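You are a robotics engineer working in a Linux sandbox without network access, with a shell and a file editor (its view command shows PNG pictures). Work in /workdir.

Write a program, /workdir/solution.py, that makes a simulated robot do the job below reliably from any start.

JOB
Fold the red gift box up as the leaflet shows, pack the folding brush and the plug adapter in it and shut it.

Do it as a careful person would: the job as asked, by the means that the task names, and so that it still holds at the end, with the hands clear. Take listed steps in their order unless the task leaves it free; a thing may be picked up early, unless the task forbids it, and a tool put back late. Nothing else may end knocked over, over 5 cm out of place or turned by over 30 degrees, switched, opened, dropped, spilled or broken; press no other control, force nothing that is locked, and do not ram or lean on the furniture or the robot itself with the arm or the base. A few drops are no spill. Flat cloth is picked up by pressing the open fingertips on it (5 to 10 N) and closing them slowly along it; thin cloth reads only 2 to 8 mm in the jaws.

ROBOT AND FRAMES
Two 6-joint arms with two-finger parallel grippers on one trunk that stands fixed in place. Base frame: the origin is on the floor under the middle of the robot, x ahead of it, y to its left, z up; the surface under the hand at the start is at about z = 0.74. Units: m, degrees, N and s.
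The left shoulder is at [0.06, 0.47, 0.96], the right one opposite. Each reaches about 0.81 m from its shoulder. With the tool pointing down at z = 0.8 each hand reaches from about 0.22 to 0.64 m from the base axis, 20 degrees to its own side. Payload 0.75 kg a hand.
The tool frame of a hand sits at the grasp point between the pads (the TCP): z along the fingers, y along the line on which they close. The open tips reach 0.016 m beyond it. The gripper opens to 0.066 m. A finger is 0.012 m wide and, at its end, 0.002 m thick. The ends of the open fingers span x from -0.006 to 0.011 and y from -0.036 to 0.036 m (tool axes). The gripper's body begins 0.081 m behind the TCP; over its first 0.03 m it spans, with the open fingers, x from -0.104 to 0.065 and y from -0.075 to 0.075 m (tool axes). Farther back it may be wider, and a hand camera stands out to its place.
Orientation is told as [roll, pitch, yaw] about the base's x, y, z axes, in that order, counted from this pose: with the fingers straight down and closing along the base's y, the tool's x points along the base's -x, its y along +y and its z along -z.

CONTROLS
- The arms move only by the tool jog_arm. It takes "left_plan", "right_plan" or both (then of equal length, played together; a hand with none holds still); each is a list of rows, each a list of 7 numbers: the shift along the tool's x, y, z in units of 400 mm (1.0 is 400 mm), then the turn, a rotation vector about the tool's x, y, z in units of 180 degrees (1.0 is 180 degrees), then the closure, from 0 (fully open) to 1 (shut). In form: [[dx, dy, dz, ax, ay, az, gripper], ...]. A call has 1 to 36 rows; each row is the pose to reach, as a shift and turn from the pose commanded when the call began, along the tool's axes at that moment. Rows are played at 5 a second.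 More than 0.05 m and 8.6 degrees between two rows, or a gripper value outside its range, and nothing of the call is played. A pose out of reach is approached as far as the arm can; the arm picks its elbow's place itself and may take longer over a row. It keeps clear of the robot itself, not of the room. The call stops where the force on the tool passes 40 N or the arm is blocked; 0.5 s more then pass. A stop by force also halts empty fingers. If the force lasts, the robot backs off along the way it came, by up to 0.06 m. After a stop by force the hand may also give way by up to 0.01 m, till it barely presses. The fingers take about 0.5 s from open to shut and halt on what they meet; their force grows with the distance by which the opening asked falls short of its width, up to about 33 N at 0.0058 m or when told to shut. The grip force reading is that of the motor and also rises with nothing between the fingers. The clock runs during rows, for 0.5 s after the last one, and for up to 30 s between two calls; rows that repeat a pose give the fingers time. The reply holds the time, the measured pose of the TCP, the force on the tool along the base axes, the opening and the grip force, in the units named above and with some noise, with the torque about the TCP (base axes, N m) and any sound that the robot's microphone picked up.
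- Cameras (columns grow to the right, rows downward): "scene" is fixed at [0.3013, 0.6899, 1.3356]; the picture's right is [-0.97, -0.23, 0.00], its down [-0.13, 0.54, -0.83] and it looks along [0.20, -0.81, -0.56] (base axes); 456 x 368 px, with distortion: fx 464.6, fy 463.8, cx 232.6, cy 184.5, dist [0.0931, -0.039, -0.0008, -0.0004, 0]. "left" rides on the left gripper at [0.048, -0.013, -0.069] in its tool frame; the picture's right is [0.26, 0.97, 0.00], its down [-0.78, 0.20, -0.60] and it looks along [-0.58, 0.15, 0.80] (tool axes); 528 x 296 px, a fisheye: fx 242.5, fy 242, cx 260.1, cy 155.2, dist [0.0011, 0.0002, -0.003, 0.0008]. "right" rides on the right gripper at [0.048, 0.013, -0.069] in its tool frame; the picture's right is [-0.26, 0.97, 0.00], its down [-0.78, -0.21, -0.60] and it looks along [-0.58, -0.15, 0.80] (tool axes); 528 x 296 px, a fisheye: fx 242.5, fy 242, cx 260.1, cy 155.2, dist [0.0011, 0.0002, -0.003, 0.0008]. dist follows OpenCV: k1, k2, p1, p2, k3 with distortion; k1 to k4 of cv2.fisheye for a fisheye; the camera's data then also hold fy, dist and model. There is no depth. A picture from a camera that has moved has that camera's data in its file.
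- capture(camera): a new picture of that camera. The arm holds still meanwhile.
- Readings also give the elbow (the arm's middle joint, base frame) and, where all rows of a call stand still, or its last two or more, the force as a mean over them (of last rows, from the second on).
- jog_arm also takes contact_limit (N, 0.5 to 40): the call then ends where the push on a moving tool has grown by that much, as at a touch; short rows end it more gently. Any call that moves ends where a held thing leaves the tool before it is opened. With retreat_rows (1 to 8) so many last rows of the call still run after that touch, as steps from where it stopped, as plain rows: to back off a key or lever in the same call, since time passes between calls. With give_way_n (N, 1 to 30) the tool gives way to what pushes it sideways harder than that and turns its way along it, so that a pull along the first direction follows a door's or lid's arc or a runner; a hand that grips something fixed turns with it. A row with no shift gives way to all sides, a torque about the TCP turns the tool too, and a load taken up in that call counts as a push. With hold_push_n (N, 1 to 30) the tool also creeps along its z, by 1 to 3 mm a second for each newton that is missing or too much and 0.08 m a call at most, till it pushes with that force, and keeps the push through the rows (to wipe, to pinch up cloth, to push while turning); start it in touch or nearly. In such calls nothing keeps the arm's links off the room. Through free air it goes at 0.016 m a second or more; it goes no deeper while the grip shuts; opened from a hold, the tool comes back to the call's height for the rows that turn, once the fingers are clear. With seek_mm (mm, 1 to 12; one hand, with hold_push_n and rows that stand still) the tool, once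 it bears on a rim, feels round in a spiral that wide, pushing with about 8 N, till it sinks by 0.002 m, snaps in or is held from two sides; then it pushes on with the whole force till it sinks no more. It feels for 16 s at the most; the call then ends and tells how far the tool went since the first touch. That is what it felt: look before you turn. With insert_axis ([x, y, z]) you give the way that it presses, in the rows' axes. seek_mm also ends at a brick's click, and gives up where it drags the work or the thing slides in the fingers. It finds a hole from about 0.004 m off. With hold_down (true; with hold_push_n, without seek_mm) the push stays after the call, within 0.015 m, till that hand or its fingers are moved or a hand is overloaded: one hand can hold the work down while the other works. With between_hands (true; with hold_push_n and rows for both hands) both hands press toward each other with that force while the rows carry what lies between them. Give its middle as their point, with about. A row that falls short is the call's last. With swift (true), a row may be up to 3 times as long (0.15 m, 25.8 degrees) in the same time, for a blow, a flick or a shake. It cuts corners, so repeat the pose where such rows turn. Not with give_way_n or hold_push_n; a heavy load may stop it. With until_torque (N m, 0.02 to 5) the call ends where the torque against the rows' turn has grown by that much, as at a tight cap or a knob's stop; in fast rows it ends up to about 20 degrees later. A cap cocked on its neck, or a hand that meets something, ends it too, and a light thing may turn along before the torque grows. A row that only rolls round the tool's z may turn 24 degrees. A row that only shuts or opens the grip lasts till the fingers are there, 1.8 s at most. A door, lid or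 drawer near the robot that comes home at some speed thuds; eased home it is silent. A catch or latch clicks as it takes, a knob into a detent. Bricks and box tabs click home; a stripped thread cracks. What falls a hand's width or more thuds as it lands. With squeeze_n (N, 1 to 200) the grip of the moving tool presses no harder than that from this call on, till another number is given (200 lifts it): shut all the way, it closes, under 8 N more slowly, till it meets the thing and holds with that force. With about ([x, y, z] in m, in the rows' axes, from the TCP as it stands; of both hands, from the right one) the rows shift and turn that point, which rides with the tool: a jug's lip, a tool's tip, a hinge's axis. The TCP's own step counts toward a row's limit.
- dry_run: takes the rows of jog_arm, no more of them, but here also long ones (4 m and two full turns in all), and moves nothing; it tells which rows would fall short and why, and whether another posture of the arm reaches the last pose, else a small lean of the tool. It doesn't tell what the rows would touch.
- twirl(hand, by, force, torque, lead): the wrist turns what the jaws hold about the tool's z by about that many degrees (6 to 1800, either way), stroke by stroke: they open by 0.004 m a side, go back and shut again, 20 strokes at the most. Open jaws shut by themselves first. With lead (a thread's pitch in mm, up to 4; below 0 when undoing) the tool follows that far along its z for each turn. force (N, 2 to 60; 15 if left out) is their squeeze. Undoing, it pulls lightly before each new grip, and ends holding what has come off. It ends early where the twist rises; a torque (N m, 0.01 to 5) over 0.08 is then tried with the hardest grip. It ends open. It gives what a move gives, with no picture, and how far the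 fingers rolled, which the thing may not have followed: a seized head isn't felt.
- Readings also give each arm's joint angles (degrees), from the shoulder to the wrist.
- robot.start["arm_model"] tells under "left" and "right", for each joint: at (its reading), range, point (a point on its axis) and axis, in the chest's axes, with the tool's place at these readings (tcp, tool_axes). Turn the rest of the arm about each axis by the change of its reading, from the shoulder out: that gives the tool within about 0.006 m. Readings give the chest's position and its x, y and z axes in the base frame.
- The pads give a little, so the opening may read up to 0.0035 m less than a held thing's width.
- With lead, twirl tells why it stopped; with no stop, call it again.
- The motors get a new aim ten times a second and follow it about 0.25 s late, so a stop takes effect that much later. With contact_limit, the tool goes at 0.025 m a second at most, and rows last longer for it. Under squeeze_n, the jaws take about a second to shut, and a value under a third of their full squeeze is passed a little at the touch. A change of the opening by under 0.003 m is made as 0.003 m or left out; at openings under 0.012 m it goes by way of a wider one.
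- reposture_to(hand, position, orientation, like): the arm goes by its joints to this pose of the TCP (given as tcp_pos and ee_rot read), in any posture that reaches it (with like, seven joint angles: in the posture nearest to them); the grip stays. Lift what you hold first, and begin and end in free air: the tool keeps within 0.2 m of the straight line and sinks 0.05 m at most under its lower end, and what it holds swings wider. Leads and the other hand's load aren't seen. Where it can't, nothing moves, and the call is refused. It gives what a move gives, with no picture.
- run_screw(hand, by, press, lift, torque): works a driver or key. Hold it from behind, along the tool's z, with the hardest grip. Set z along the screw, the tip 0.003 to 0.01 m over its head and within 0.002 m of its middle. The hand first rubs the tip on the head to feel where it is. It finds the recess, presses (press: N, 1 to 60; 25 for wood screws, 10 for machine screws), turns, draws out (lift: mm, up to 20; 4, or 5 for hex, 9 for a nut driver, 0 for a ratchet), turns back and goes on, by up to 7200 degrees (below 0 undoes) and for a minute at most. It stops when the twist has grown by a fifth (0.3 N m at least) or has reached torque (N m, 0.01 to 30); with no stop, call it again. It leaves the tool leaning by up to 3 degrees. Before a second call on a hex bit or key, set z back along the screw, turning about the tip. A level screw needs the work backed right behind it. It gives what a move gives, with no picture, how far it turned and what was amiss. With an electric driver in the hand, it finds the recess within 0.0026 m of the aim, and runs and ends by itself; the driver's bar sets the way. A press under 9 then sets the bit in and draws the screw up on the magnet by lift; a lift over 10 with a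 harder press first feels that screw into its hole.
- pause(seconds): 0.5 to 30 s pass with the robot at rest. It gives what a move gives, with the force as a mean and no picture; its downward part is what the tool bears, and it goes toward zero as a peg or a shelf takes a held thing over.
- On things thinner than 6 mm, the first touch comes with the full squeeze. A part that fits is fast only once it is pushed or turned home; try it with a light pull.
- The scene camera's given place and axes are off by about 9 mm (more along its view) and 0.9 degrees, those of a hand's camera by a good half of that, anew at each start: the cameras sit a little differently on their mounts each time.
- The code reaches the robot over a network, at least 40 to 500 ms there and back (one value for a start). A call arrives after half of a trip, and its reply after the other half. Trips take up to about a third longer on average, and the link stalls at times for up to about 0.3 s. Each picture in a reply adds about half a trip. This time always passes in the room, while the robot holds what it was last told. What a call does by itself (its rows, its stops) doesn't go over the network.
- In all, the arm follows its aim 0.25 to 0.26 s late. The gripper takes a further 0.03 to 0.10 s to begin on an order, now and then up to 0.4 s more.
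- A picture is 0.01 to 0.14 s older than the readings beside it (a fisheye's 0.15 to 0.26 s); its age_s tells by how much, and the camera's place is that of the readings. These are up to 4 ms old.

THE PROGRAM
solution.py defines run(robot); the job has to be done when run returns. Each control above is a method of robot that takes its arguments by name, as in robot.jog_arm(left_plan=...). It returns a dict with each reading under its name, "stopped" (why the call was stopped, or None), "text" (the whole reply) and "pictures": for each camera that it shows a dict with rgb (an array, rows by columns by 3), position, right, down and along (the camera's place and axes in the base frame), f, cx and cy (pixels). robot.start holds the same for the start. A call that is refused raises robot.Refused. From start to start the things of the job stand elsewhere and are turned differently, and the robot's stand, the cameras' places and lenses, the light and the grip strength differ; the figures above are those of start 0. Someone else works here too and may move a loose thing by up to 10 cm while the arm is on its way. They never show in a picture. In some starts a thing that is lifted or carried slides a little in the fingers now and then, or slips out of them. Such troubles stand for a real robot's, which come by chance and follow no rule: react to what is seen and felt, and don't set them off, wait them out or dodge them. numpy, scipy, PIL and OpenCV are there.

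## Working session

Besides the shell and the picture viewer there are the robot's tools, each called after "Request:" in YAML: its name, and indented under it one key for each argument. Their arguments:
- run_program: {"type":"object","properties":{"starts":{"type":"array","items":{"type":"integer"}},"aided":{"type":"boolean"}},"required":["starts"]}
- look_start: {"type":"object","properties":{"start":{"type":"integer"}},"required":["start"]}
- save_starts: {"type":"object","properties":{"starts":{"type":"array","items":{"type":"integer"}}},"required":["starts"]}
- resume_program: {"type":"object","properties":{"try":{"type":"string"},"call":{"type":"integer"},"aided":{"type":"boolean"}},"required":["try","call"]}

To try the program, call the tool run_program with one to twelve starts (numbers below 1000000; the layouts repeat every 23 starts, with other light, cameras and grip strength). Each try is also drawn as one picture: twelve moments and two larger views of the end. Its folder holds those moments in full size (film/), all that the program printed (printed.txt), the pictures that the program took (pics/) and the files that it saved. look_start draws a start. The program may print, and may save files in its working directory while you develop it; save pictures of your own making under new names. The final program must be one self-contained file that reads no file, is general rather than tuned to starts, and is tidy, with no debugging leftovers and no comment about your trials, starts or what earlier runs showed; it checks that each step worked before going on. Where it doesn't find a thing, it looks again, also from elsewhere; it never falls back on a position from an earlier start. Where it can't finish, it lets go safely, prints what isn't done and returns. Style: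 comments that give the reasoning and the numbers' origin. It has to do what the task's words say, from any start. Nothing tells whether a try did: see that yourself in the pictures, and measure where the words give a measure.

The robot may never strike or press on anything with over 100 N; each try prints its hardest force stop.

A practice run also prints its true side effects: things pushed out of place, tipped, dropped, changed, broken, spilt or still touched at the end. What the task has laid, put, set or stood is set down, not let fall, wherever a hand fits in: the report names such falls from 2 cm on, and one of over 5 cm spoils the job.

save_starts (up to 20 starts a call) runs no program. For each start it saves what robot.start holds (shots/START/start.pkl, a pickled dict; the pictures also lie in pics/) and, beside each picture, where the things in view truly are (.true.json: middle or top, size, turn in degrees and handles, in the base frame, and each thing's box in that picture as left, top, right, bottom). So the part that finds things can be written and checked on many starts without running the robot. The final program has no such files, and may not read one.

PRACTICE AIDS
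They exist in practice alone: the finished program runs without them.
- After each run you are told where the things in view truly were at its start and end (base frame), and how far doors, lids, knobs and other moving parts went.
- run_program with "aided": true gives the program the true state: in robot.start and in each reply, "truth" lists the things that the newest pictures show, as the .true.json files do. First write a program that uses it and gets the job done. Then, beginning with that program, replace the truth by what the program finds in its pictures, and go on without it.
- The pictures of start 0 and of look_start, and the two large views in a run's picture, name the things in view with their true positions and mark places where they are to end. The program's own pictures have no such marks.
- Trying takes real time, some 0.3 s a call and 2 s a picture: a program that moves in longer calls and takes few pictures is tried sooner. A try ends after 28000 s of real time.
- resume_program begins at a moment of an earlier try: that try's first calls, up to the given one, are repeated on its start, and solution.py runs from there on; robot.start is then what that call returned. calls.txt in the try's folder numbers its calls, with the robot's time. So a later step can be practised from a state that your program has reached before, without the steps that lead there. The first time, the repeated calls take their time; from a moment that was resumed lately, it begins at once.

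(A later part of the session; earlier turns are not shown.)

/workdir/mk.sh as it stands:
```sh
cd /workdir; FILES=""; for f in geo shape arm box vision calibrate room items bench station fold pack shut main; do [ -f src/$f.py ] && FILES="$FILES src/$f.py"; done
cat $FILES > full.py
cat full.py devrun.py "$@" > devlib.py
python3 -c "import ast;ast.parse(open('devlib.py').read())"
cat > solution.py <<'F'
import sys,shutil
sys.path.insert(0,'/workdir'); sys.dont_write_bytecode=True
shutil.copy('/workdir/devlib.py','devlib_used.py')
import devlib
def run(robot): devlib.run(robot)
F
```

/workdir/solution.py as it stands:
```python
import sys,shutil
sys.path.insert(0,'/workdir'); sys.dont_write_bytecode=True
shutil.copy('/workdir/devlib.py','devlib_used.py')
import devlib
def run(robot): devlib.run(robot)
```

```bash
cd /workdir; echo '{}' > opt.json; sh mk.sh exp.py; cp full.py solution.py; cp full.py final_v5.py; rm -rf src_v5; cp -r src src_v5; awk 'length>120' full.py; python -m pyflakes full.py 2>&1 | head; sed -n '/^def pushes/,/^def slide/p;/^def nudge/,/^def make_room/p;/^def fetch/,/^def packing_ways/p' full.py
```

```text
python3.13: No module named pyflakes
def pushes(item, T, way):
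    """In an item's frame, the nearly shut fingertips 7 mm over the table and just behind it, to push it that way.

    A leaning finger meets the item short of its tip, so the tip had best lie 8 mm past the item's middle.
    """
    choices = product((8, 0, -8), (30, 45, 55), range(-120, 121, 15), (0, 180))
    hands = np.array([pressing(past * turn(2, heading)[:3, 0] + 7 * Z, heading, tilt, spin, 16)
                      for past, tilt, heading, spin in choices])
    G = pose(T[:3, :3].T) @ turn(2, way) @ move(-np.arange(25, 85, 3), 0, 0) @ off_table(hands)[:, None]
    clear = hand_distance(G, 16, item_points(item, np.eye(4))) > 6
    return G[range(len(G)), clear.argmax(1)][clear.any(1)]


def plan_slide(bench, item, things, wanted, grasps=FAR_GRASPS, way=None):
    """An arm, its grasp and the item's path over the table to the nearest place that is wanted; or None.

    With `way`, the item isn't gripped but pushed in that direction (degrees).
    """
    T, distance = bench.items[item.name], low_distance(things)
    headings, turns = ([way], [0]) if way else (range(0, 360, 20), range(-80, 81, 20))

    def margin(T):
        points = item_points(item, T)
        return min(distance[cells_of(points)].min(), 1000 * (points[..., 1].min() - bench.edge) - 20)

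    offers = [(arm, grasps[k]) for arm in bench.arms for k in reachable(arm, T, grasps, things, 3, 12)]
    moves = sorted(product(range(30, 200, 20), headings, turns), key=lambda m: m[0] + abs(m[2]))
    for far, heading, turned in moves * bool(offers):
        goal = pose(p=turn(2, heading)[:3, 0] * far / 1000) @ T @ turn(2, turned)
        path = polyline([T, goal], 0.012, 4)
        if margin(goal) > 20 and margin(path) > min(margin(T), 10) - 2 and wanted(goal):
            for arm, G in offers:
                q = arm.ik(np.array([*path, move(0, 0, 45) @ goal]) @ G)
                if arm.slack(q) > 3 and arm.clearance(q, 66, things).min() > 3:
                    return arm, G, path


def slide(bench, item, arm, G, path):
def nudge(bench, item, arm, G, path, press=0):
    """Move an item with the nearly shut fingertips: behind it, or pressing on its top with that force (N)."""
    close_in(bench, arm, item, G, 16)
    bench.go(arm, arm.goal, push=press, hold=1)
    bench.items[item.name] = path[-1]
    # Leading by 2 N makes up for the tips' slip on its top, or for the gap behind it.
    bench.go(arm, *path[1:] @ G, push=2 * unit((path[-1] - path[0])[:3, 3]) - press * Z, hold=1)
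    bench.leave(arm, down_onto(path[-1] @ G)[0])


def make_room(bench, options, stops):
def fetch(bench, item, fitting):
    """Slide an item to where one of the fitting grasps can be made; if it is too far to be gripped, push it nearer."""
    neat, around = np.reshape([G for G, _ in fitting[:22]], (-1, 4, 4)), bench.scenery(item)
    # Where neither hand gets behind the item, one may still get beside it and push it toward the other shoulder.
    ways = sorted(range(100, 261, 10), key=lambda way: abs(way - 180))
    # A grip near its end reaches farthest, but comes last: it may squeeze the item out of the fingers.
    ends = np.vstack([move(k * (item.size[0] / 2 - 20), 0, 0) @ SQUARE_GRASPS for k in (-1, 1)])
    means = [(FAR_GRASPS, None), *((pushes(item, bench.items[item.name], way), way) for way in ways), (ends, None)]
    for (grasps, way), things in product(means, (with_box(bench, around), around)):
        later, spare = (FAR_GRASPS, 7) if way else (neat, 14)

        def wanted(T):
            return any(reachable(arm, T, later, things, spare, 1) for arm in bench.arms)

        if plan := plan_slide(bench, item, things, wanted, grasps, way):
            if things is around:
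                clear_box_of(bench, item, *plan)
            return (nudge if way else slide)(bench, item, *plan)
    raise Trouble(f"the {item.name} lies where no hand can move it")


def packing_ways(bench, item, fitting):
```

Request:
run_program:
  starts: [753768,770582,787396,804210,821024,837838,854652,871466,888280,905094,921908,943000]
  aided: false

```text
start 753768: the program ran to its end; ended at 1465 s after 828 calls; force stops 0; side effects: none; picture: runs/142_start753768/film.png
truly, at the start (base frame, m): red gift box middle [0.303, -0.046, 0.741], turned 10.0 degrees; folding brush middle [0.555, 0.018, 0.75], turned -65.0 degrees; red gift box inside top [0.303, -0.045, 0.743], turned 10.0 degrees; plug adapter middle [0.511, -0.109, 0.751], turned 166.0 degrees; red gift box right lid wing middle [0.377, 0.158, 0.741], turned to 0.0 degrees (shut 90.0, open 0.0); red gift box right back ear middle [0.406, 0.065, 0.741], turned to 0.0 degrees (shut 90.0, open 0.0); red gift box back wall middle [0.287, 0.048, 0.741], turned to -0.0 degrees (shut 90.0, open 0.0); red gift box lid middle [0.271, 0.136, 0.741], turned to -0.0 degrees (shut 90.0, open 0.0); red gift box lid flap middle [0.257, 0.22, 0.741], turned to -0.0 degrees (shut 90.0, open 0.0); red gift box right side middle [0.422, -0.026, 0.741], turned to -0.0 degrees (shut 90.0, open 0.0); short finger middle [0.465, 0.245, 0.76], turned -90.0 degrees; red gift box inner wall middle [0.33, -0.203, 0.741], turned to -0.0 degrees (shut 90.0, open 0.0); red gift box left lid wing middle [0.164, 0.121, 0.741], turned to 0.0 degrees (shut 90.0, open 0.0); red gift box wall top middle [0.325, -0.172, 0.741], turned to -0.0 degrees (shut 90.0, open 0.0); red gift box left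 back ear middle [0.169, 0.024, 0.741], turned to 0.0 degrees (shut 90.0, open 0.0); red gift box front wall middle [0.319, -0.14, 0.741], turned to -0.0 degrees (shut 90.0, open 0.0)
truly, at the end (base frame, m): red gift box left lid wing middle [0.372, -0.018, 0.778], turned to 88.2 degrees (shut 90.0, open 0.0); red gift box left side middle [0.374, -0.023, 0.77], turned to 90.0 degrees (shut 90.0, open 0.0); red gift box right lid wing middle [0.404, 0.154, 0.778], turned to 88.2 degrees (shut 90.0, open 0.0); red gift box left back ear middle [0.317, 0.018, 0.77], turned to 89.6 degrees (shut 90.0, open 0.0); red gift box lid middle [0.385, 0.069, 0.799], turned to 90.9 degrees (shut 90.0, open 0.0); red gift box back wall middle [0.325, 0.079, 0.77], turned to 89.0 degrees (shut 90.0, open 0.0); red gift box right side middle [0.407, 0.158, 0.77], turned to 89.6 degrees (shut 90.0, open 0.0); red gift box wall top middle [0.453, 0.056, 0.799], turned to 81.8 degrees (shut 90.0, open 0.0); red gift box inner wall middle [0.449, 0.057, 0.771], turned to 97.4 degrees (shut 90.0, open 0.0); short finger middle [0.465, 0.245, 0.76], turned -90.0 degrees; red gift box front wall middle [0.456, 0.056, 0.77], turned to 89.6 degrees (shut 90.0, open 0.0); long finger middle [0.465, 0.295, 0.766], turned -90.0 degrees; long finger middle [0.515, 0.245, 0.766], turned -90.0 degrees; short finger middle [0.515, 0.295, 0.76], turned -90.0 degrees; long finger middle [0.565, 0.245, 0.766], turned -90.0 degrees; short finger middle [0.565, 0.295, 0.76], turned -90.0 degrees
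truly, parts that move: red gift box right lid wing turns from 90 (shut) to 0 (open) degrees: 0 at the start, 0 to 125.8 on the way, 88.2 at the end; red gift box right back ear turns from 90 (shut) to 0 (open) degrees: 0 at the start, -20.4 to 148.2 on the way, 89.6 at the end; red gift box back wall turns from 90 (shut) to 0 (open) degrees: -0 at the start, -1.3 to 90.4 on the way, 89 at the end; red gift box lid turns from 90 (shut) to 0 (open) degrees: -0 at the start, -3.5 to 90.9 on the way, 90.9 at the end; red gift box lid flap turns from 90 (shut) to 0 (open) degrees: -0 at the start, -4.6 to 125 on the way, 89.1 at the end; red gift box right side turns from 90 (shut) to 0 (open) degrees: -0 at the start, -0 to 145.4 on the way, 89.6 at the end; red gift box inner wall turns from 90 (shut) to 0 (open) degrees: -0 at the start, -0 to 108.9 on the way, 97.4 at the end; red gift box left lid wing turns from 90 (shut) to 0 (open) degrees: 0 at the start, 0 to 125.4 on the way, 88.2 at the end
Starting the step over: the folding brush is not where it was.
The box is folded, packed and shut.

start 770582: the program ran to its end; ended at 1666 s after 850 calls; force stops 0; side effects: none; picture: runs/142_start770582/film.png
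truly, at the start (base frame, m): red gift box middle [0.382, -0.111, 0.741], turned 7.0 degrees; folding brush middle [0.607, -0.176, 0.75], turned -72.0 degrees; red gift box inside top [0.382, -0.109, 0.743], turned 7.0 degrees; plug adapter middle [0.583, -0.069, 0.751], turned 84.0 degrees; red gift box left lid wing middle [0.252, 0.063, 0.741], turned to 0.0 degrees (shut 90.0, open 0.0); red gift box lid middle [0.36, 0.073, 0.741], turned to -0.0 degrees (shut 90.0, open 0.0); red gift box left back ear middle [0.252, -0.033, 0.741], turned to 0.0 degrees (shut 90.0, open 0.0); red gift box wall top middle [0.398, -0.237, 0.741], turned to -0.0 degrees (shut 90.0, open 0.0); red gift box front wall middle [0.394, -0.205, 0.741], turned to -0.0 degrees (shut 90.0, open 0.0); red gift box inner wall middle [0.401, -0.268, 0.741], turned to -0.0 degrees (shut 90.0, open 0.0); red gift box back wall middle [0.37, -0.016, 0.741], turned to -0.0 degrees (shut 90.0, open 0.0); red gift box left front ear middle [0.274, -0.217, 0.741], turned to -0.0 degrees (shut 90.0, open 0.0); red gift box lid flap middle [0.349, 0.158, 0.741], turned to -0.0 degrees (shut 90.0, open 0.0); red gift box left side middle [0.263, -0.125, 0.741], turned to -0.0 degrees (shut 90.0, open 0.0); red gift box right lid wing middle [0.466, 0.09, 0.741], turned to 0.0 degrees (shut 90.0, open 0.0); red gift box right front ear middle [0.512, -0.188, 0.741], turned to -0.0 degrees (shut 90.0, open 0.0)
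truly, at the end (base frame, m): red gift box left lid wing middle [0.372, -0.013, 0.777], turned to 88.2 degrees (shut 90.0, open 0.0); red gift box left side middle [0.376, -0.017, 0.77], turned to 89.9 degrees (shut 90.0, open 0.0); red gift box right lid wing middle [0.401, 0.16, 0.777], turned to 88.2 degrees (shut 90.0, open 0.0); red gift box left back ear middle [0.318, 0.022, 0.77], turned to 89.5 degrees (shut 90.0, open 0.0); red gift box lid middle [0.384, 0.074, 0.798], turned to 92.5 degrees (shut 90.0, open 0.0); red gift box back wall middle [0.324, 0.084, 0.77], turned to 87.8 degrees (shut 90.0, open 0.0); red gift box right side middle [0.406, 0.164, 0.77], turned to 89.6 degrees (shut 90.0, open 0.0); red gift box wall top middle [0.453, 0.063, 0.799], turned to 81.6 degrees (shut 90.0, open 0.0); short finger middle [0.465, 0.195, 0.76], turned -90.0 degrees; long finger middle [0.465, 0.245, 0.766], turned -90.0 degrees; red gift box inner wall middle [0.45, 0.063, 0.771], turned to 97.6 degrees (shut 90.0, open 0.0); red gift box front wall middle [0.457, 0.062, 0.77], turned to 89.6 degrees (shut 90.0, open 0.0); long finger middle [0.515, 0.195, 0.766], turned -90.0 degrees; short finger middle [0.515, 0.245, 0.76], turned -90.0 degrees; long finger middle [0.565, 0.195, 0.766], turned -90.0 degrees; short finger middle [0.565, 0.245, 0.76], turned -90.0 degrees
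truly, parts that move: red gift box left lid wing turns from 90 (shut) to 0 (open) degrees: 0 at the start, 0 to 125.9 on the way, 88.2 at the end; red gift box lid turns from 90 (shut) to 0 (open) degrees: -0 at the start, -2.2 to 92.5 on the way, 92.5 at the end; red gift box left back ear turns from 90 (shut) to 0 (open) degrees: 0 at the start, -36.7 to 149.1 on the way, 89.5 at the end; red gift box wall top turns from 90 (shut) to 0 (open) degrees: -0 at the start, -0 to 98.5 on the way, 81.6 at the end; red gift box front wall turns from 90 (shut) to 0 (open) degrees: -0 at the start, -0 to 90.6 on the way, 89.6 at the end; red gift box inner wall turns from 90 (shut) to 0 (open) degrees: -0 at the start, -0 to 109.9 on the way, 97.6 at the end; red gift box back wall turns from 90 (shut) to 0 (open) degrees: -0 at the start, -1.3 to 90.4 on the way, 87.8 at the end; red gift box left front ear turns from 90 (shut) to 0 (open) degrees: -0 at the start, -36.3 to 149.5 on the way, 89.6 at the end
Starting the step over: the box is not where it was.
The box is folded, packed and shut.

start 787396: the program ran to its end; ended at 1511 s after 817 calls; force stops 0; side effects: none; picture: runs/142_start787396/film.png
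truly, at the start (base frame, m): red gift box middle [0.338, -0.085, 0.741], turned -4.0 degrees; folding brush middle [0.579, -0.013, 0.75], turned -112.0 degrees; red gift box inside top [0.338, -0.083, 0.743], turned -4.0 degrees; plug adapter middle [0.652, -0.219, 0.751], turned 24.0 degrees; lamp lens middle [0.487, 0.685, 0.753], turned -90.0 degrees; red gift box inner wall middle [0.326, -0.243, 0.741], turned to -0.0 degrees (shut 90.0, open 0.0); red gift box wall top middle [0.328, -0.212, 0.741], turned to -0.0 degrees (shut 90.0, open 0.0); heat dial middle [0.487, 0.747, 0.748], turned -50.0 degrees; small roller middle [0.487, 0.809, 0.771], turned -90.0 degrees; red gift box front wall middle [0.331, -0.18, 0.741], turned to -0.0 degrees (shut 90.0, open 0.0); medium roller middle [0.559, 0.685, 0.771], turned -90.0 degrees; small roller middle [0.559, 0.747, 0.771], turned -90.0 degrees; air baffle middle [0.52, 0.585, 0.752], turned -90.0 degrees; red gift box right front ear middle [0.451, -0.187, 0.741], turned to -0.0 degrees (shut 90.0, open 0.0); red gift box left front ear middle [0.211, -0.169, 0.741], turned to -0.0 degrees (shut 90.0, open 0.0); center button middle [0.5, 0.505, 0.749], turned -90.0 degrees
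truly, at the end (base frame, m): red gift box left lid wing middle [0.375, -0.036, 0.778], turned to 88.1 degrees (shut 90.0, open 0.0); red gift box right lid wing middle [0.405, 0.137, 0.778], turned to 88.1 degrees (shut 90.0, open 0.0); red gift box left side middle [0.377, -0.041, 0.77], turned to 89.3 degrees (shut 90.0, open 0.0); red gift box lid middle [0.387, 0.051, 0.799], turned to 89.9 degrees (shut 90.0, open 0.0); red gift box back wall middle [0.326, 0.061, 0.77], turned to 90.0 degrees (shut 90.0, open 0.0); red gift box right side middle [0.407, 0.141, 0.77], turned to 89.2 degrees (shut 90.0, open 0.0); red gift box wall top middle [0.455, 0.039, 0.799], turned to 80.1 degrees (shut 90.0, open 0.0); red gift box inner wall middle [0.451, 0.04, 0.772], turned to 99.1 degrees (shut 90.0, open 0.0); red gift box front wall middle [0.458, 0.039, 0.77], turned to 89.6 degrees (shut 90.0, open 0.0); short finger middle [0.515, 0.245, 0.76], turned -90.0 degrees; long finger middle [0.515, 0.295, 0.766], turned -90.0 degrees; long finger middle [0.565, 0.245, 0.766], turned -90.0 degrees; short finger middle [0.565, 0.295, 0.76], turned -90.0 degrees; long finger middle [0.615, 0.245, 0.766], turned -90.0 degrees; short finger middle [0.615, 0.295, 0.76], turned -90.0 degrees; diffuser bowl middle [0.615, 0.42, 0.796], turned -90.0 degrees
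truly, parts that move: red gift box inner wall turns from 90 (shut) to 0 (open) degrees: -0 at the start, -0 to 107.6 on the way, 99.1 at the end; red gift box wall top turns from 90 (shut) to 0 (open) degrees: -0 at the start, -0.2 to 93.6 on the way, 80.1 at the end; red gift box front wall turns from 90 (shut) to 0 (open) degrees: -0 at the start, -0.1 to 91.1 on the way, 89.6 at the end; red gift box right front ear turns from 90 (shut) to 0 (open) degrees: -0 at the start, -19.6 to 149.1 on the way, 89.6 at the end; red gift box left front ear turns from 90 (shut) to 0 (open) degrees: -0 at the start, -33.1 to 149.8 on the way, 89.6 at the end; red gift box left side turns from 90 (shut) to 0 (open) degrees: -0 at the start, -0 to 149.9 on the way, 89.3 at the end; red gift box left back ear turns from 90 (shut) to 0 (open) degrees: 0 at the start, -33.4 to 149.2 on the way, 89.6 at the end; red gift box back wall turns from 90 (shut) to 0 (open) degrees: -0 at the start, -1.2 to 90.4 on the way, 90 at the end
The box is folded, packed and shut.

start 804210: the program ran to its end; ended at 1584 s after 762 calls; force stops 0; side effects: none; picture: runs/142_start804210/film.png
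truly, at the start (base frame, m): red gift box middle [0.376, -0.085, 0.741], turned 27.0 degrees; folding brush middle [0.601, 0.094, 0.75], turned 125.0 degrees; red gift box inside top [0.375, -0.083, 0.743], turned 27.0 degrees; plug adapter middle [0.628, -0.046, 0.751], turned -91.0 degrees; red gift box front wall middle [0.419, -0.17, 0.741], turned to -0.0 degrees (shut 90.0, open 0.0); red gift box wall top middle [0.433, -0.198, 0.741], turned to -0.0 degrees (shut 90.0, open 0.0); red gift box left front ear middle [0.31, -0.221, 0.741], turned to -0.0 degrees (shut 90.0, open 0.0); red gift box inner wall middle [0.447, -0.227, 0.741], turned to -0.0 degrees (shut 90.0, open 0.0); red gift box left side middle [0.269, -0.138, 0.741], turned to -0.0 degrees (shut 90.0, open 0.0); lamp lens middle [0.487, 0.735, 0.753], turned -90.0 degrees; red gift box right front ear middle [0.525, -0.114, 0.741], turned to -0.0 degrees (shut 90.0, open 0.0); red gift box right side middle [0.484, -0.031, 0.741], turned to -0.0 degrees (shut 90.0, open 0.0); red gift box back wall middle [0.334, 0.0, 0.741], turned to -0.0 degrees (shut 90.0, open 0.0); heat dial middle [0.487, 0.796, 0.748], turned -50.0 degrees; red gift box left back ear middle [0.227, -0.056, 0.741], turned to 0.0 degrees (shut 90.0, open 0.0); air baffle middle [0.52, 0.635, 0.752], turned -90.0 degrees
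truly, at the end (base frame, m): red gift box right back ear middle [0.318, 0.074, 0.77], turned to 89.5 degrees (shut 90.0, open 0.0); red gift box right lid wing middle [0.379, 0.099, 0.776], turned to 88.1 degrees (shut 90.0, open 0.0); red gift box left back ear middle [0.318, -0.05, 0.77], turned to 89.5 degrees (shut 90.0, open 0.0); red gift box left lid wing middle [0.378, -0.076, 0.776], turned to 88.2 degrees (shut 90.0, open 0.0); red gift box right side middle [0.382, 0.104, 0.77], turned to 89.4 degrees (shut 90.0, open 0.0); red gift box lid middle [0.376, 0.012, 0.797], turned to 92.1 degrees (shut 90.0, open 0.0); red gift box left side middle [0.381, -0.08, 0.77], turned to 89.5 degrees (shut 90.0, open 0.0); red gift box back wall middle [0.314, 0.012, 0.77], turned to 89.0 degrees (shut 90.0, open 0.0); red gift box wall top middle [0.445, 0.011, 0.799], turned to 81.0 degrees (shut 90.0, open 0.0); red gift box inner wall middle [0.441, 0.011, 0.771], turned to 98.2 degrees (shut 90.0, open 0.0); red gift box front wall middle [0.448, 0.011, 0.77], turned to 89.6 degrees (shut 90.0, open 0.0); short finger middle [0.515, 0.295, 0.76], turned -90.0 degrees; long finger middle [0.515, 0.345, 0.766], turned -90.0 degrees; long finger middle [0.565, 0.295, 0.766], turned -90.0 degrees; short finger middle [0.565, 0.345, 0.76], turned -90.0 degrees; long finger middle [0.615, 0.295, 0.766], turned -90.0 degrees
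truly, parts that move: red gift box front wall turns from 90 (shut) to 0 (open) degrees: -0 at the start, -2.6 to 90.5 on the way, 89.6 at the end; red gift box wall top turns from 90 (shut) to 0 (open) degrees: -0 at the start, -0.2 to 98.4 on the way, 81 at the end; red gift box left front ear turns from 90 (shut) to 0 (open) degrees: -0 at the start, -28.5 to 149 on the way, 89.6 at the end; red gift box inner wall turns from 90 (shut) to 0 (open) degrees: -0 at the start, -0 to 110 on the way, 98.2 at the end; red gift box left side turns from 90 (shut) to 0 (open) degrees: -0 at the start, -0 to 148.7 on the way, 89.5 at the end; red gift box right front ear turns from 90 (shut) to 0 (open) degrees: -0 at the start, -36.4 to 150.5 on the way, 89.6 at the end; red gift box right side turns from 90 (shut) to 0 (open) degrees: -0 at the start, -0 to 151 on the way, 89.4 at the end; red gift box back wall turns from 90 (shut) to 0 (open) degrees: -0 at the start, -1.1 to 90.4 on the way, 89 at the end
The box is folded, packed and shut.

start 821024: the program ran to its end; ended at 1426 s after 797 calls; force stops 0; side effects: none; picture: runs/142_start821024/film.png
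truly, at the start (base frame, m): red gift box middle [0.324, -0.165, 0.741], turned -3.0 degrees; folding brush middle [0.603, 0.085, 0.75], turned 20.0 degrees; red gift box inside top [0.324, -0.164, 0.743], turned -3.0 degrees; plug adapter middle [0.551, -0.192, 0.751], turned -168.0 degrees; red gift box lid middle [0.333, 0.02, 0.741], turned to -0.0 degrees (shut 90.0, open 0.0); red gift box left lid wing middle [0.225, 0.028, 0.741], turned to 0.0 degrees (shut 90.0, open 0.0); red gift box lid flap middle [0.337, 0.105, 0.741], turned to -0.0 degrees (shut 90.0, open 0.0); red gift box back wall middle [0.328, -0.07, 0.741], turned to -0.0 degrees (shut 90.0, open 0.0); red gift box right front ear middle [0.439, -0.263, 0.741], turned to -0.0 degrees (shut 90.0, open 0.0); red gift box inner wall middle [0.316, -0.324, 0.741], turned to -0.0 degrees (shut 90.0, open 0.0); red gift box left back ear middle [0.208, -0.067, 0.741], turned to 0.0 degrees (shut 90.0, open 0.0); red gift box wall top middle [0.318, -0.292, 0.741], turned to -0.0 degrees (shut 90.0, open 0.0); red gift box front wall middle [0.319, -0.26, 0.741], turned to -0.0 degrees (shut 90.0, open 0.0); red gift box right lid wing middle [0.441, 0.018, 0.741], turned to 0.0 degrees (shut 90.0, open 0.0); red gift box right side middle [0.444, -0.171, 0.741], turned to -0.0 degrees (shut 90.0, open 0.0); red gift box right back ear middle [0.448, -0.078, 0.741], turned to 0.0 degrees (shut 90.0, open 0.0)
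truly, at the end (base frame, m): red gift box right back ear middle [0.328, 0.075, 0.77], turned to 89.5 degrees (shut 90.0, open 0.0); red gift box right lid wing middle [0.387, 0.1, 0.776], turned to 88.2 degrees (shut 90.0, open 0.0); red gift box right side middle [0.391, 0.104, 0.77], turned to 89.8 degrees (shut 90.0, open 0.0); red gift box left back ear middle [0.328, -0.05, 0.77], turned to 89.5 degrees (shut 90.0, open 0.0); red gift box left lid wing middle [0.387, -0.075, 0.776], turned to 88.2 degrees (shut 90.0, open 0.0); red gift box lid middle [0.384, 0.013, 0.797], turned to 93.1 degrees (shut 90.0, open 0.0); red gift box left side middle [0.391, -0.079, 0.77], turned to 89.6 degrees (shut 90.0, open 0.0); red gift box back wall middle [0.324, 0.013, 0.77], turned to 87.8 degrees (shut 90.0, open 0.0); red gift box wall top middle [0.455, 0.012, 0.799], turned to 81.3 degrees (shut 90.0, open 0.0); short finger middle [0.465, 0.195, 0.76], turned -90.0 degrees; red gift box inner wall middle [0.451, 0.012, 0.771], turned to 97.9 degrees (shut 90.0, open 0.0); red gift box front wall middle [0.458, 0.012, 0.77], turned to 89.6 degrees (shut 90.0, open 0.0); long finger middle [0.465, 0.245, 0.766], turned -90.0 degrees; long finger middle [0.515, 0.195, 0.766], turned -90.0 degrees; short finger middle [0.515, 0.245, 0.76], turned -90.0 degrees; long finger middle [0.565, 0.195, 0.766], turned -90.0 degrees
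truly, parts that move: red gift box lid turns from 90 (shut) to 0 (open) degrees: -0 at the start, -3.3 to 93.1 on the way, 93.1 at the end; red gift box left lid wing turns from 90 (shut) to 0 (open) degrees: 0 at the start, 0 to 124.4 on the way, 88.2 at the end; red gift box lid flap turns from 90 (shut) to 0 (open) degrees: -0 at the start, -4.4 to 130.2 on the way, 86.7 at the end; red gift box back wall turns from 90 (shut) to 0 (open) degrees: -0 at the start, -3.3 to 90.4 on the way, 87.8 at the end; red gift box right front ear turns from 90 (shut) to 0 (open) degrees: -0 at the start, -36.6 to 150.7 on the way, 89.6 at the end; red gift box inner wall turns from 90 (shut) to 0 (open) degrees: -0 at the start, -0.1 to 109.7 on the way, 97.9 at the end; red gift box left back ear turns from 90 (shut) to 0 (open) degrees: 0 at the start, -30 to 149.6 on the way, 89.5 at the end; red gift box wall top turns from 90 (shut) to 0 (open) degrees: -0 at the start, -0.1 to 98.4 on the way, 81.3 at the end
The box is folded, packed and shut.

start 837838: the program ran to its end; ended at 1555 s after 843 calls; force stops 0; side effects: none; picture: runs/142_start837838/film.png
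truly, at the start (base frame, m): red gift box middle [0.411, 0.047, 0.741], turned 20.0 degrees; folding brush middle [0.616, 0.161, 0.75], turned 63.0 degrees; red gift box inside top [0.411, 0.048, 0.743], turned 20.0 degrees; plug adapter middle [0.621, -0.147, 0.751], turned -102.0 degrees; red gift box left front ear middle [0.33, -0.081, 0.741], turned to -0.0 degrees (shut 90.0, open 0.0); red gift box back wall middle [0.379, 0.136, 0.741], turned to -0.0 degrees (shut 90.0, open 0.0); red gift box left back ear middle [0.267, 0.093, 0.741], turned to 0.0 degrees (shut 90.0, open 0.0); red gift box left side middle [0.298, 0.006, 0.741], turned to -0.0 degrees (shut 90.0, open 0.0); red gift box wall top middle [0.455, -0.073, 0.741], turned to -0.0 degrees (shut 90.0, open 0.0); red gift box front wall middle [0.444, -0.043, 0.741], turned to -0.0 degrees (shut 90.0, open 0.0); red gift box inner wall middle [0.465, -0.102, 0.741], turned to -0.0 degrees (shut 90.0, open 0.0); red gift box lid middle [0.348, 0.221, 0.741], turned to -0.0 degrees (shut 90.0, open 0.0); red gift box left lid wing middle [0.245, 0.187, 0.741], turned to 0.0 degrees (shut 90.0, open 0.0); red gift box right back ear middle [0.492, 0.175, 0.741], turned to 0.0 degrees (shut 90.0, open 0.0); red gift box lid flap middle [0.319, 0.301, 0.741], turned to -0.0 degrees (shut 90.0, open 0.0); red gift box right lid wing middle [0.448, 0.261, 0.741], turned to 0.0 degrees (shut 90.0, open 0.0)
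truly, at the end (base frame, m): red gift box right lid wing middle [0.387, 0.102, 0.778], turned to 88.2 degrees (shut 90.0, open 0.0); red gift box right side middle [0.389, 0.106, 0.77], turned to 90.0 degrees (shut 90.0, open 0.0); red gift box left lid wing middle [0.391, -0.073, 0.778], turned to 88.2 degrees (shut 90.0, open 0.0); red gift box lid middle [0.386, 0.014, 0.799], turned to 90.7 degrees (shut 90.0, open 0.0); red gift box left side middle [0.394, -0.077, 0.77], turned to 89.8 degrees (shut 90.0, open 0.0); red gift box back wall middle [0.325, 0.013, 0.77], turned to 89.2 degrees (shut 90.0, open 0.0); red gift box wall top middle [0.455, 0.016, 0.799], turned to 81.4 degrees (shut 90.0, open 0.0); red gift box inner wall middle [0.451, 0.016, 0.771], turned to 97.8 degrees (shut 90.0, open 0.0); red gift box front wall middle [0.458, 0.016, 0.77], turned to 89.6 degrees (shut 90.0, open 0.0); short finger middle [0.515, 0.295, 0.76], turned -90.0 degrees; long finger middle [0.515, 0.345, 0.766], turned -90.0 degrees; long finger middle [0.565, 0.295, 0.766], turned -90.0 degrees; short finger middle [0.565, 0.345, 0.76], turned -90.0 degrees; long finger middle [0.615, 0.295, 0.766], turned -90.0 degrees; short finger middle [0.615, 0.345, 0.76], turned -90.0 degrees
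truly, parts that move: red gift box left front ear turns from 90 (shut) to 0 (open) degrees: -0 at the start, -27.1 to 149.1 on the way, 89.6 at the end; red gift box back wall turns from 90 (shut) to 0 (open) degrees: -0 at the start, -1.7 to 90.4 on the way, 89.2 at the end; red gift box left back ear turns from 90 (shut) to 0 (open) degrees: 0 at the start, -27.4 to 149.3 on the way, 89.6 at the end; red gift box left side turns from 90 (shut) to 0 (open) degrees: -0 at the start, -0 to 147.9 on the way, 89.8 at the end; red gift box wall top turns from 90 (shut) to 0 (open) degrees: -0 at the start, -0.2 to 98.4 on the way, 81.4 at the end; red gift box front wall turns from 90 (shut) to 0 (open) degrees: -0 at the start, -2.9 to 90.6 on the way, 89.6 at the end; red gift box inner wall turns from 90 (shut) to 0 (open) degrees: -0 at the start, -0.1 to 109.2 on the way, 97.8 at the end; red gift box lid turns from 90 (shut) to 0 (open) degrees: -0 at the start, -1.2 to 90.7 on the way, 90.7 at the end
Starting the step over: the folding brush is not where it was.
Starting the step over: the plug adapter did not get down to the floor.
The box is folded, packed and shut.

start 854652: the program ran to its end; ended at 1722 s after 910 calls; force stops 0; side effects: none; picture: runs/142_start854652/film.png
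truly, at the start (base frame, m): red gift box middle [0.351, -0.144, 0.741], turned 21.0 degrees; folding brush middle [0.553, 0.026, 0.75], turned 32.0 degrees; red gift box inside top [0.35, -0.142, 0.743], turned 21.0 degrees; plug adapter middle [0.57, -0.083, 0.751], turned -131.0 degrees; red gift box right lid wing middle [0.383, 0.071, 0.741], turned to 0.0 degrees (shut 90.0, open 0.0); red gift box lid flap middle [0.253, 0.109, 0.741], turned to -0.0 degrees (shut 90.0, open 0.0); red gift box lid middle [0.284, 0.029, 0.741], turned to -0.0 degrees (shut 90.0, open 0.0); short finger middle [0.465, 0.145, 0.76], turned -90.0 degrees; long finger middle [0.465, 0.195, 0.766], turned -90.0 degrees; red gift box inner wall middle [0.408, -0.291, 0.741], turned to -0.0 degrees (shut 90.0, open 0.0); red gift box right back ear middle [0.429, -0.014, 0.741], turned to 0.0 degrees (shut 90.0, open 0.0); long finger middle [0.515, 0.145, 0.766], turned -90.0 degrees; red gift box back wall middle [0.316, -0.055, 0.741], turned to -0.0 degrees (shut 90.0, open 0.0); red gift box wall top middle [0.397, -0.262, 0.741], turned to -0.0 degrees (shut 90.0, open 0.0); short finger middle [0.515, 0.195, 0.76], turned -90.0 degrees; red gift box front wall middle [0.385, -0.232, 0.741], turned to -0.0 degrees (shut 90.0, open 0.0)
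truly, at the end (base frame, m): red gift box middle [0.469, 0.032, 0.741], turned 91.0 degrees; plug adapter middle [0.483, 0.017, 0.754], turned 1.0 degrees; red gift box left lid wing middle [0.454, -0.057, 0.829], turned to 86.2 degrees (shut 90.0, open 0.0); red gift box right lid wing middle [0.45, 0.12, 0.829], turned to 85.9 degrees (shut 90.0, open 0.0); red gift box lid middle [0.435, 0.031, 0.842], turned to 54.9 degrees (shut 90.0, open 0.0); red gift box lid flap middle [0.498, 0.032, 0.873], turned to 76.5 degrees (shut 90.0, open 0.0); red gift box left back ear middle [0.406, -0.032, 0.77], turned to 88.9 degrees (shut 90.0, open 0.0); red gift box right back ear middle [0.404, 0.093, 0.77], turned to 88.8 degrees (shut 90.0, open 0.0); red gift box left side middle [0.471, -0.06, 0.77], turned to 89.2 degrees (shut 90.0, open 0.0); red gift box back wall middle [0.397, 0.03, 0.77], turned to 79.4 degrees (shut 90.0, open 0.0); red gift box right side middle [0.467, 0.123, 0.77], turned to 89.1 degrees (shut 90.0, open 0.0); short finger middle [0.465, 0.145, 0.76], turned -90.0 degrees; long finger middle [0.465, 0.195, 0.766], turned -90.0 degrees; red gift box wall top middle [0.532, 0.033, 0.799], turned to 81.0 degrees (shut 90.0, open 0.0); long finger middle [0.515, 0.145, 0.766], turned -90.0 degrees; short finger middle [0.515, 0.195, 0.76], turned -90.0 degrees
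truly, parts that move: red gift box right lid wing turns from 90 (shut) to 0 (open) degrees: 0 at the start, 0 to 123.1 on the way, 85.9 at the end; red gift box lid flap turns from 90 (shut) to 0 (open) degrees: -0 at the start, -4.4 to 132.2 on the way, 76.5 at the end; red gift box lid turns from 90 (shut) to 0 (open) degrees: -0 at the start, -1.3 to 83.5 on the way, 54.9 at the end; red gift box inner wall turns from 90 (shut) to 0 (open) degrees: -0 at the start, -0 to 108.7 on the way, 98.1 at the end; red gift box right back ear turns from 90 (shut) to 0 (open) degrees: 0 at the start, -20.5 to 149.1 on the way, 88.8 at the end; red gift box back wall turns from 90 (shut) to 0 (open) degrees: -0 at the start, -1.2 to 90.4 on the way, 79.4 at the end; red gift box wall top turns from 90 (shut) to 0 (open) degrees: -0 at the start, -0 to 98.3 on the way, 81 at the end; red gift box front wall turns from 90 (shut) to 0 (open) degrees: -0 at the start, -0 to 90.5 on the way, 89.6 at the end
Starting the step over: the finger did not get behind the box.
Starting the step over: the finger did not get behind the box.
Starting the step over: the finger did not get behind the box.
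Starting the step over: the left arm cannot follow its path.
Starting the step over: the finger did not get behind the box.
Starting the step over: the box cannot be taken hold of to move it.
Starting the step over: the box cannot be taken hold of to move it.
Starting the step over: the box cannot be taken hold of to move it.
Starting the step over: the box cannot be taken hold of to move it.
Giving up: it did not work with: flap, lid. Not done: tuck the wings and the flap in; press the lid flush.

start 871466: the program ran to its end; ended at 1744 s after 821 calls; force stops 0; side effects: none; picture: runs/142_start871466/film.png
truly, at the start (base frame, m): red gift box middle [0.427, -0.163, 0.741], turned 29.0 degrees; folding brush middle [0.594, 0.051, 0.75], turned 10.0 degrees; red gift box inside top [0.427, -0.162, 0.743], turned 29.0 degrees; plug adapter middle [0.693, -0.238, 0.751], turned 168.0 degrees; red gift box lid middle [0.339, -0.001, 0.741], turned to -0.0 degrees (shut 90.0, open 0.0); red gift box lid flap middle [0.298, 0.074, 0.741], turned to -0.0 degrees (shut 90.0, open 0.0); red gift box right lid wing middle [0.432, 0.054, 0.741], turned to 0.0 degrees (shut 90.0, open 0.0); red gift box left front ear middle [0.367, -0.302, 0.741], turned to -0.0 degrees (shut 90.0, open 0.0); red gift box back wall middle [0.382, -0.08, 0.741], turned to -0.0 degrees (shut 90.0, open 0.0); red gift box left lid wing middle [0.242, -0.05, 0.741], turned to 0.0 degrees (shut 90.0, open 0.0); red gift box right back ear middle [0.488, -0.025, 0.741], turned to 0.0 degrees (shut 90.0, open 0.0); red gift box inner wall middle [0.504, -0.302, 0.741], turned to -0.0 degrees (shut 90.0, open 0.0); red gift box wall top middle [0.489, -0.275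, 0.741], turned to -0.0 degrees (shut 90.0, open 0.0); red gift box front wall middle [0.473, -0.247, 0.741], turned to -0.0 degrees (shut 90.0, open 0.0); red gift box left side middle [0.322, -0.221, 0.741], turned to -0.0 degrees (shut 90.0, open 0.0); red gift box left back ear middle [0.278, -0.14, 0.741], turned to 0.0 degrees (shut 90.0, open 0.0)
truly, at the end (base frame, m): red gift box right back ear middle [0.339, 0.146, 0.77], turned to 89.7 degrees (shut 90.0, open 0.0); red gift box left lid wing middle [0.374, -0.012, 0.777], turned to 88.1 degrees (shut 90.0, open 0.0); red gift box left side middle [0.375, -0.017, 0.77], turned to 89.2 degrees (shut 90.0, open 0.0); red gift box right lid wing middle [0.404, 0.161, 0.777], turned to 88.1 degrees (shut 90.0, open 0.0); red gift box lid middle [0.386, 0.075, 0.798], turned to 90.1 degrees (shut 90.0, open 0.0); red gift box back wall middle [0.325, 0.085, 0.77], turned to 90.2 degrees (shut 90.0, open 0.0); red gift box right side middle [0.406, 0.165, 0.77], turned to 89.2 degrees (shut 90.0, open 0.0); red gift box wall top middle [0.453, 0.063, 0.799], turned to 81.1 degrees (shut 90.0, open 0.0); red gift box inner wall middle [0.449, 0.064, 0.771], turned to 98.1 degrees (shut 90.0, open 0.0); red gift box front wall middle [0.456, 0.063, 0.77], turned to 89.6 degrees (shut 90.0, open 0.0); short finger middle [0.515, 0.195, 0.76], turned -90.0 degrees; long finger middle [0.515, 0.245, 0.766], turned -90.0 degrees; long finger middle [0.565, 0.195, 0.766], turned -90.0 degrees; short finger middle [0.565, 0.245, 0.76], turned -90.0 degrees; long finger middle [0.615, 0.195, 0.766], turned -90.0 degrees; short finger middle [0.615, 0.245, 0.76], turned -90.0 degrees
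truly, parts that move: red gift box lid turns from 90 (shut) to 0 (open) degrees: -0 at the start, -2.3 to 90.1 on the way, 90.1 at the end; red gift box lid flap turns from 90 (shut) to 0 (open) degrees: -0 at the start, -4.6 to 123 on the way, 90.2 at the end; red gift box right lid wing turns from 90 (shut) to 0 (open) degrees: 0 at the start, 0 to 123.4 on the way, 88.1 at the end; red gift box left front ear turns from 90 (shut) to 0 (open) degrees: -0 at the start, -32.5 to 150 on the way, 89.6 at the end; red gift box back wall turns from 90 (shut) to 0 (open) degrees: -0 at the start, -1.3 to 90.4 on the way, 90.2 at the end; red gift box left lid wing turns from 90 (shut) to 0 (open) degrees: 0 at the start, 0 to 125.1 on the way, 88.1 at the end; red gift box right back ear turns from 90 (shut) to 0 (open) degrees: 0 at the start, -31.5 to 144.9 on the way, 89.7 at the end; red gift box inner wall turns from 90 (shut) to 0 (open) degrees: -0 at the start, -0 to 107 on the way, 98.1 at the end
Starting the step over: the folding brush is not where it was.
The box is folded, packed and shut.

start 888280: the program ran to its end; ended at 1555 s after 831 calls; force stops 0; side effects: none; picture: runs/142_start888280/film.png
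truly, at the start (base frame, m): red gift box middle [0.329, 0.0, 0.741], turned -11.0 degrees; folding brush middle [0.588, 0.161, 0.75], turned 27.0 degrees; red gift box inside top [0.329, 0.002, 0.743], turned -11.0 degrees; plug adapter middle [0.564, -0.081, 0.751], turned -33.0 degrees; red gift box right front ear middle [0.429, -0.114, 0.741], turned to -0.0 degrees (shut 90.0, open 0.0); red gift box inner wall middle [0.298, -0.156, 0.741], turned to -0.0 degrees (shut 90.0, open 0.0); red gift box wall top middle [0.304, -0.125, 0.741], turned to -0.0 degrees (shut 90.0, open 0.0); red gift box front wall middle [0.31, -0.093, 0.741], turned to -0.0 degrees (shut 90.0, open 0.0); lamp lens middle [0.487, 0.735, 0.753], turned -90.0 degrees; red gift box right side middle [0.447, -0.023, 0.741], turned to -0.0 degrees (shut 90.0, open 0.0); heat dial middle [0.487, 0.796, 0.748], turned -50.0 degrees; small roller middle [0.487, 0.859, 0.771], turned -90.0 degrees; medium roller middle [0.559, 0.734, 0.771], turned -90.0 degrees; air baffle middle [0.52, 0.635, 0.752], turned -90.0 degrees; red gift box left front ear middle [0.193, -0.068, 0.741], turned to -0.0 degrees (shut 90.0, open 0.0); small roller middle [0.559, 0.796, 0.771], turned -90.0 degrees
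truly, at the end (base frame, m): red gift box right back ear middle [0.343, 0.126, 0.77], turned to 89.5 degrees (shut 90.0, open 0.0); red gift box left lid wing middle [0.376, -0.032, 0.777], turned to 88.1 degrees (shut 90.0, open 0.0); red gift box right lid wing middle [0.406, 0.141, 0.777], turned to 88.1 degrees (shut 90.0, open 0.0); red gift box left side middle [0.379, -0.037, 0.77], turned to 89.4 degrees (shut 90.0, open 0.0); red gift box left back ear middle [0.321, 0.003, 0.77], turned to 89.5 degrees (shut 90.0, open 0.0); red gift box lid middle [0.388, 0.055, 0.798], turned to 92.0 degrees (shut 90.0, open 0.0); red gift box back wall middle [0.328, 0.065, 0.77], turned to 88.5 degrees (shut 90.0, open 0.0); red gift box right side middle [0.41, 0.144, 0.77], turned to 89.4 degrees (shut 90.0, open 0.0); red gift box wall top middle [0.457, 0.043, 0.799], turned to 81.4 degrees (shut 90.0, open 0.0); red gift box inner wall middle [0.453, 0.043, 0.771], turned to 97.8 degrees (shut 90.0, open 0.0); red gift box front wall middle [0.46, 0.042, 0.77], turned to 89.6 degrees (shut 90.0, open 0.0); short finger middle [0.515, 0.295, 0.76], turned -90.0 degrees; long finger middle [0.515, 0.345, 0.766], turned -90.0 degrees; long finger middle [0.565, 0.295, 0.766], turned -90.0 degrees; short finger middle [0.565, 0.345, 0.76], turned -90.0 degrees; long finger middle [0.615, 0.295, 0.766], turned -90.0 degrees
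truly, parts that move: red gift box right front ear turns from 90 (shut) to 0 (open) degrees: -0 at the start, -27.9 to 150.2 on the way, 89.6 at the end; red gift box inner wall turns from 90 (shut) to 0 (open) degrees: -0 at the start, -0 to 109.7 on the way, 97.8 at the end; red gift box wall top turns from 90 (shut) to 0 (open) degrees: -0 at the start, -0 to 98.4 on the way, 81.4 at the end; red gift box front wall turns from 90 (shut) to 0 (open) degrees: -0 at the start, -1.2 to 90.5 on the way, 89.6 at the end; red gift box right side turns from 90 (shut) to 0 (open) degrees: -0 at the start, -0 to 148.6 on the way, 89.4 at the end; red gift box left front ear turns from 90 (shut) to 0 (open) degrees: -0 at the start, -37.4 to 149.6 on the way, 89.6 at the end; red gift box left side turns from 90 (shut) to 0 (open) degrees: -0 at the start, -0 to 151.1 on the way, 89.4 at the end; red gift box back wall turns from 90 (shut) to 0 (open) degrees: -0 at the start, -1.2 to 90.4 on the way, 88.5 at the end
The box is folded, packed and shut.

start 905094: the program ran to its end; ended at 1508 s after 830 calls; force stops 0; side effects: none; picture: runs/142_start905094/film.png
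truly, at the start (base frame, m): red gift box middle [0.293, -0.144, 0.741], turned -26.0 degrees; folding brush middle [0.576, -0.116, 0.75], turned -120.0 degrees; red gift box inside top [0.294, -0.142, 0.743], turned -26.0 degrees; plug adapter middle [0.543, -0.233, 0.751], turned -168.0 degrees; red gift box right front ear middle [0.361, -0.279, 0.741], turned to -0.0 degrees (shut 90.0, open 0.0); red gift box left lid wing middle [0.278, 0.073, 0.741], turned to 0.0 degrees (shut 90.0, open 0.0); red gift box left back ear middle [0.226, -0.008, 0.741], turned to 0.0 degrees (shut 90.0, open 0.0); red gift box wall top middle [0.238, -0.258, 0.741], turned to -0.0 degrees (shut 90.0, open 0.0); red gift box right side middle [0.402, -0.196, 0.741], turned to -0.0 degrees (shut 90.0, open 0.0); red gift box inner wall middle [0.225, -0.286, 0.741], turned to -0.0 degrees (shut 90.0, open 0.0); red gift box front wall middle [0.252, -0.229, 0.741], turned to -0.0 degrees (shut 90.0, open 0.0); red gift box back wall middle [0.335, -0.058, 0.741], turned to -0.0 degrees (shut 90.0, open 0.0); red gift box lid middle [0.374, 0.023, 0.741], turned to -0.0 degrees (shut 90.0, open 0.0); red gift box left side middle [0.185, -0.091, 0.741], turned to -0.0 degrees (shut 90.0, open 0.0); red gift box lid flap middle [0.411, 0.1, 0.741], turned to -0.0 degrees (shut 90.0, open 0.0); red gift box right lid wing middle [0.473, -0.021, 0.741], turned to 0.0 degrees (shut 90.0, open 0.0)
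truly, at the end (base frame, m): red gift box left lid wing middle [0.372, -0.034, 0.777], turned to 88.2 degrees (shut 90.0, open 0.0); red gift box left side middle [0.374, -0.038, 0.77], turned to 89.7 degrees (shut 90.0, open 0.0); red gift box left back ear middle [0.316, 0.002, 0.77], turned to 89.6 degrees (shut 90.0, open 0.0); red gift box right lid wing middle [0.402, 0.139, 0.777], turned to 88.2 degrees (shut 90.0, open 0.0); red gift box lid middle [0.384, 0.053, 0.798], turned to 90.7 degrees (shut 90.0, open 0.0); red gift box back wall middle [0.324, 0.064, 0.77], turned to 89.5 degrees (shut 90.0, open 0.0); red gift box right side middle [0.405, 0.142, 0.77], turned to 89.7 degrees (shut 90.0, open 0.0); red gift box wall top middle [0.452, 0.041, 0.799], turned to 83.0 degrees (shut 90.0, open 0.0); red gift box inner wall middle [0.448, 0.042, 0.771], turned to 96.3 degrees (shut 90.0, open 0.0); short finger middle [0.465, 0.245, 0.76], turned -90.0 degrees; red gift box front wall middle [0.455, 0.041, 0.77], turned to 89.5 degrees (shut 90.0, open 0.0); long finger middle [0.465, 0.295, 0.766], turned -90.0 degrees; long finger middle [0.515, 0.245, 0.766], turned -90.0 degrees; short finger middle [0.515, 0.295, 0.76], turned -90.0 degrees; long finger middle [0.565, 0.245, 0.766], turned -90.0 degrees; short finger middle [0.565, 0.295, 0.76], turned -90.0 degrees
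truly, parts that move: red gift box right front ear turns from 90 (shut) to 0 (open) degrees: -0 at the start, -33 to 150.9 on the way, 89.6 at the end; red gift box left lid wing turns from 90 (shut) to 0 (open) degrees: 0 at the start, 0 to 133 on the way, 88.2 at the end; red gift box left back ear turns from 90 (shut) to 0 (open) degrees: 0 at the start, -32.3 to 150.1 on the way, 89.6 at the end; red gift box wall top turns from 90 (shut) to 0 (open) degrees: -0 at the start, -0 to 98.4 on the way, 83 at the end; red gift box right side turns from 90 (shut) to 0 (open) degrees: -0 at the start, -0 to 150 on the way, 89.7 at the end; red gift box inner wall turns from 90 (shut) to 0 (open) degrees: -0 at the start, -0 to 99.3 on the way, 96.3 at the end; red gift box front wall turns from 90 (shut) to 0 (open) degrees: -0 at the start, -1.1 to 90.6 on the way, 89.5 at the end; red gift box back wall turns from 90 (shut) to 0 (open) degrees: -0 at the start, -1.1 to 90.4 on the way, 89.5 at the end
The box is folded, packed and shut.

start 921908: the program ran to its end; ended at 1670 s after 800 calls; force stops 0; side effects: none; picture: runs/142_start921908/film.png
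truly, at the start (base frame, m): red gift box middle [0.357, -0.088, 0.741], turned 37.0 degrees; folding brush middle [0.66, 0.151, 0.75], turned 73.0 degrees; red gift box inside top [0.356, -0.087, 0.743], turned 37.0 degrees; plug adapter middle [0.616, -0.172, 0.751], turned -158.0 degrees; red gift box left front ear middle [0.318, -0.234, 0.741], turned to -0.0 degrees (shut 90.0, open 0.0); red gift box front wall middle [0.415, -0.164, 0.741], turned to -0.0 degrees (shut 90.0, open 0.0); red gift box wall top middle [0.434, -0.189, 0.741], turned to -0.0 degrees (shut 90.0, open 0.0); red gift box inner wall middle [0.454, -0.214, 0.741], turned to -0.0 degrees (shut 90.0, open 0.0); lamp lens middle [0.487, 0.735, 0.753], turned -90.0 degrees; red gift box left side middle [0.262, -0.161, 0.741], turned to 0.0 degrees (shut 90.0, open 0.0); heat dial middle [0.487, 0.796, 0.748], turned -50.0 degrees; air baffle middle [0.52, 0.635, 0.752], turned -90.0 degrees; medium roller middle [0.559, 0.734, 0.771], turned -90.0 degrees; red gift box right front ear middle [0.509, -0.089, 0.741], turned to -0.0 degrees (shut 90.0, open 0.0); small roller middle [0.559, 0.796, 0.771], turned -90.0 degrees; red gift box left back ear middle [0.206, -0.087, 0.741], turned to 0.0 degrees (shut 90.0, open 0.0)
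truly, at the end (base frame, m): red gift box left lid wing middle [0.371, -0.024, 0.776], turned to 88.2 degrees (shut 90.0, open 0.0); red gift box lid middle [0.392, 0.062, 0.797], turned to 93.4 degrees (shut 90.0, open 0.0); red gift box back wall middle [0.334, 0.078, 0.77], turned to 87.8 degrees (shut 90.0, open 0.0); red gift box left side middle [0.374, -0.029, 0.77], turned to 89.6 degrees (shut 90.0, open 0.0); red gift box right lid wing middle [0.418, 0.145, 0.776], turned to 88.2 degrees (shut 90.0, open 0.0); red gift box left back ear middle [0.321, 0.017, 0.77], turned to 89.5 degrees (shut 90.0, open 0.0); red gift box right side middle [0.424, 0.148, 0.77], turned to 89.5 degrees (shut 90.0, open 0.0); red gift box wall top middle [0.46, 0.043, 0.799], turned to 80.8 degrees (shut 90.0, open 0.0); red gift box inner wall middle [0.457, 0.044, 0.771], turned to 98.4 degrees (shut 90.0, open 0.0); red gift box front wall middle [0.463, 0.042, 0.77], turned to 89.6 degrees (shut 90.0, open 0.0); short finger middle [0.515, 0.295, 0.76], turned -90.0 degrees; long finger middle [0.515, 0.345, 0.766], turned -90.0 degrees; long finger middle [0.565, 0.295, 0.766], turned -90.0 degrees; short finger middle [0.565, 0.345, 0.76], turned -90.0 degrees; long finger middle [0.615, 0.295, 0.766], turned -90.0 degrees; short finger middle [0.615, 0.345, 0.76], turned -90.0 degrees
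truly, parts that move: red gift box left front ear turns from 90 (shut) to 0 (open) degrees: -0 at the start, -28.7 to 149.8 on the way, 89.6 at the end; red gift box front wall turns from 90 (shut) to 0 (open) degrees: -0 at the start, -0.6 to 90.5 on the way, 89.6 at the end; red gift box wall top turns from 90 (shut) to 0 (open) degrees: -0 at the start, -0.2 to 98.4 on the way, 80.8 at the end; red gift box inner wall turns from 90 (shut) to 0 (open) degrees: -0 at the start, -0 to 109.3 on the way, 98.4 at the end; red gift box left side turns from 90 (shut) to 0 (open) degrees: 0 at the start, 0 to 148.8 on the way, 89.6 at the end; red gift box right front ear turns from 90 (shut) to 0 (open) degrees: -0 at the start, -36.9 to 149.4 on the way, 89.6 at the end; red gift box left back ear turns from 90 (shut) to 0 (open) degrees: 0 at the start, -29.1 to 149.8 on the way, 89.5 at the end; red gift box back wall turns from 90 (shut) to 0 (open) degrees: -0 at the start, -1.1 to 90.4 on the way, 87.8 at the end
The box is folded, packed and shut.

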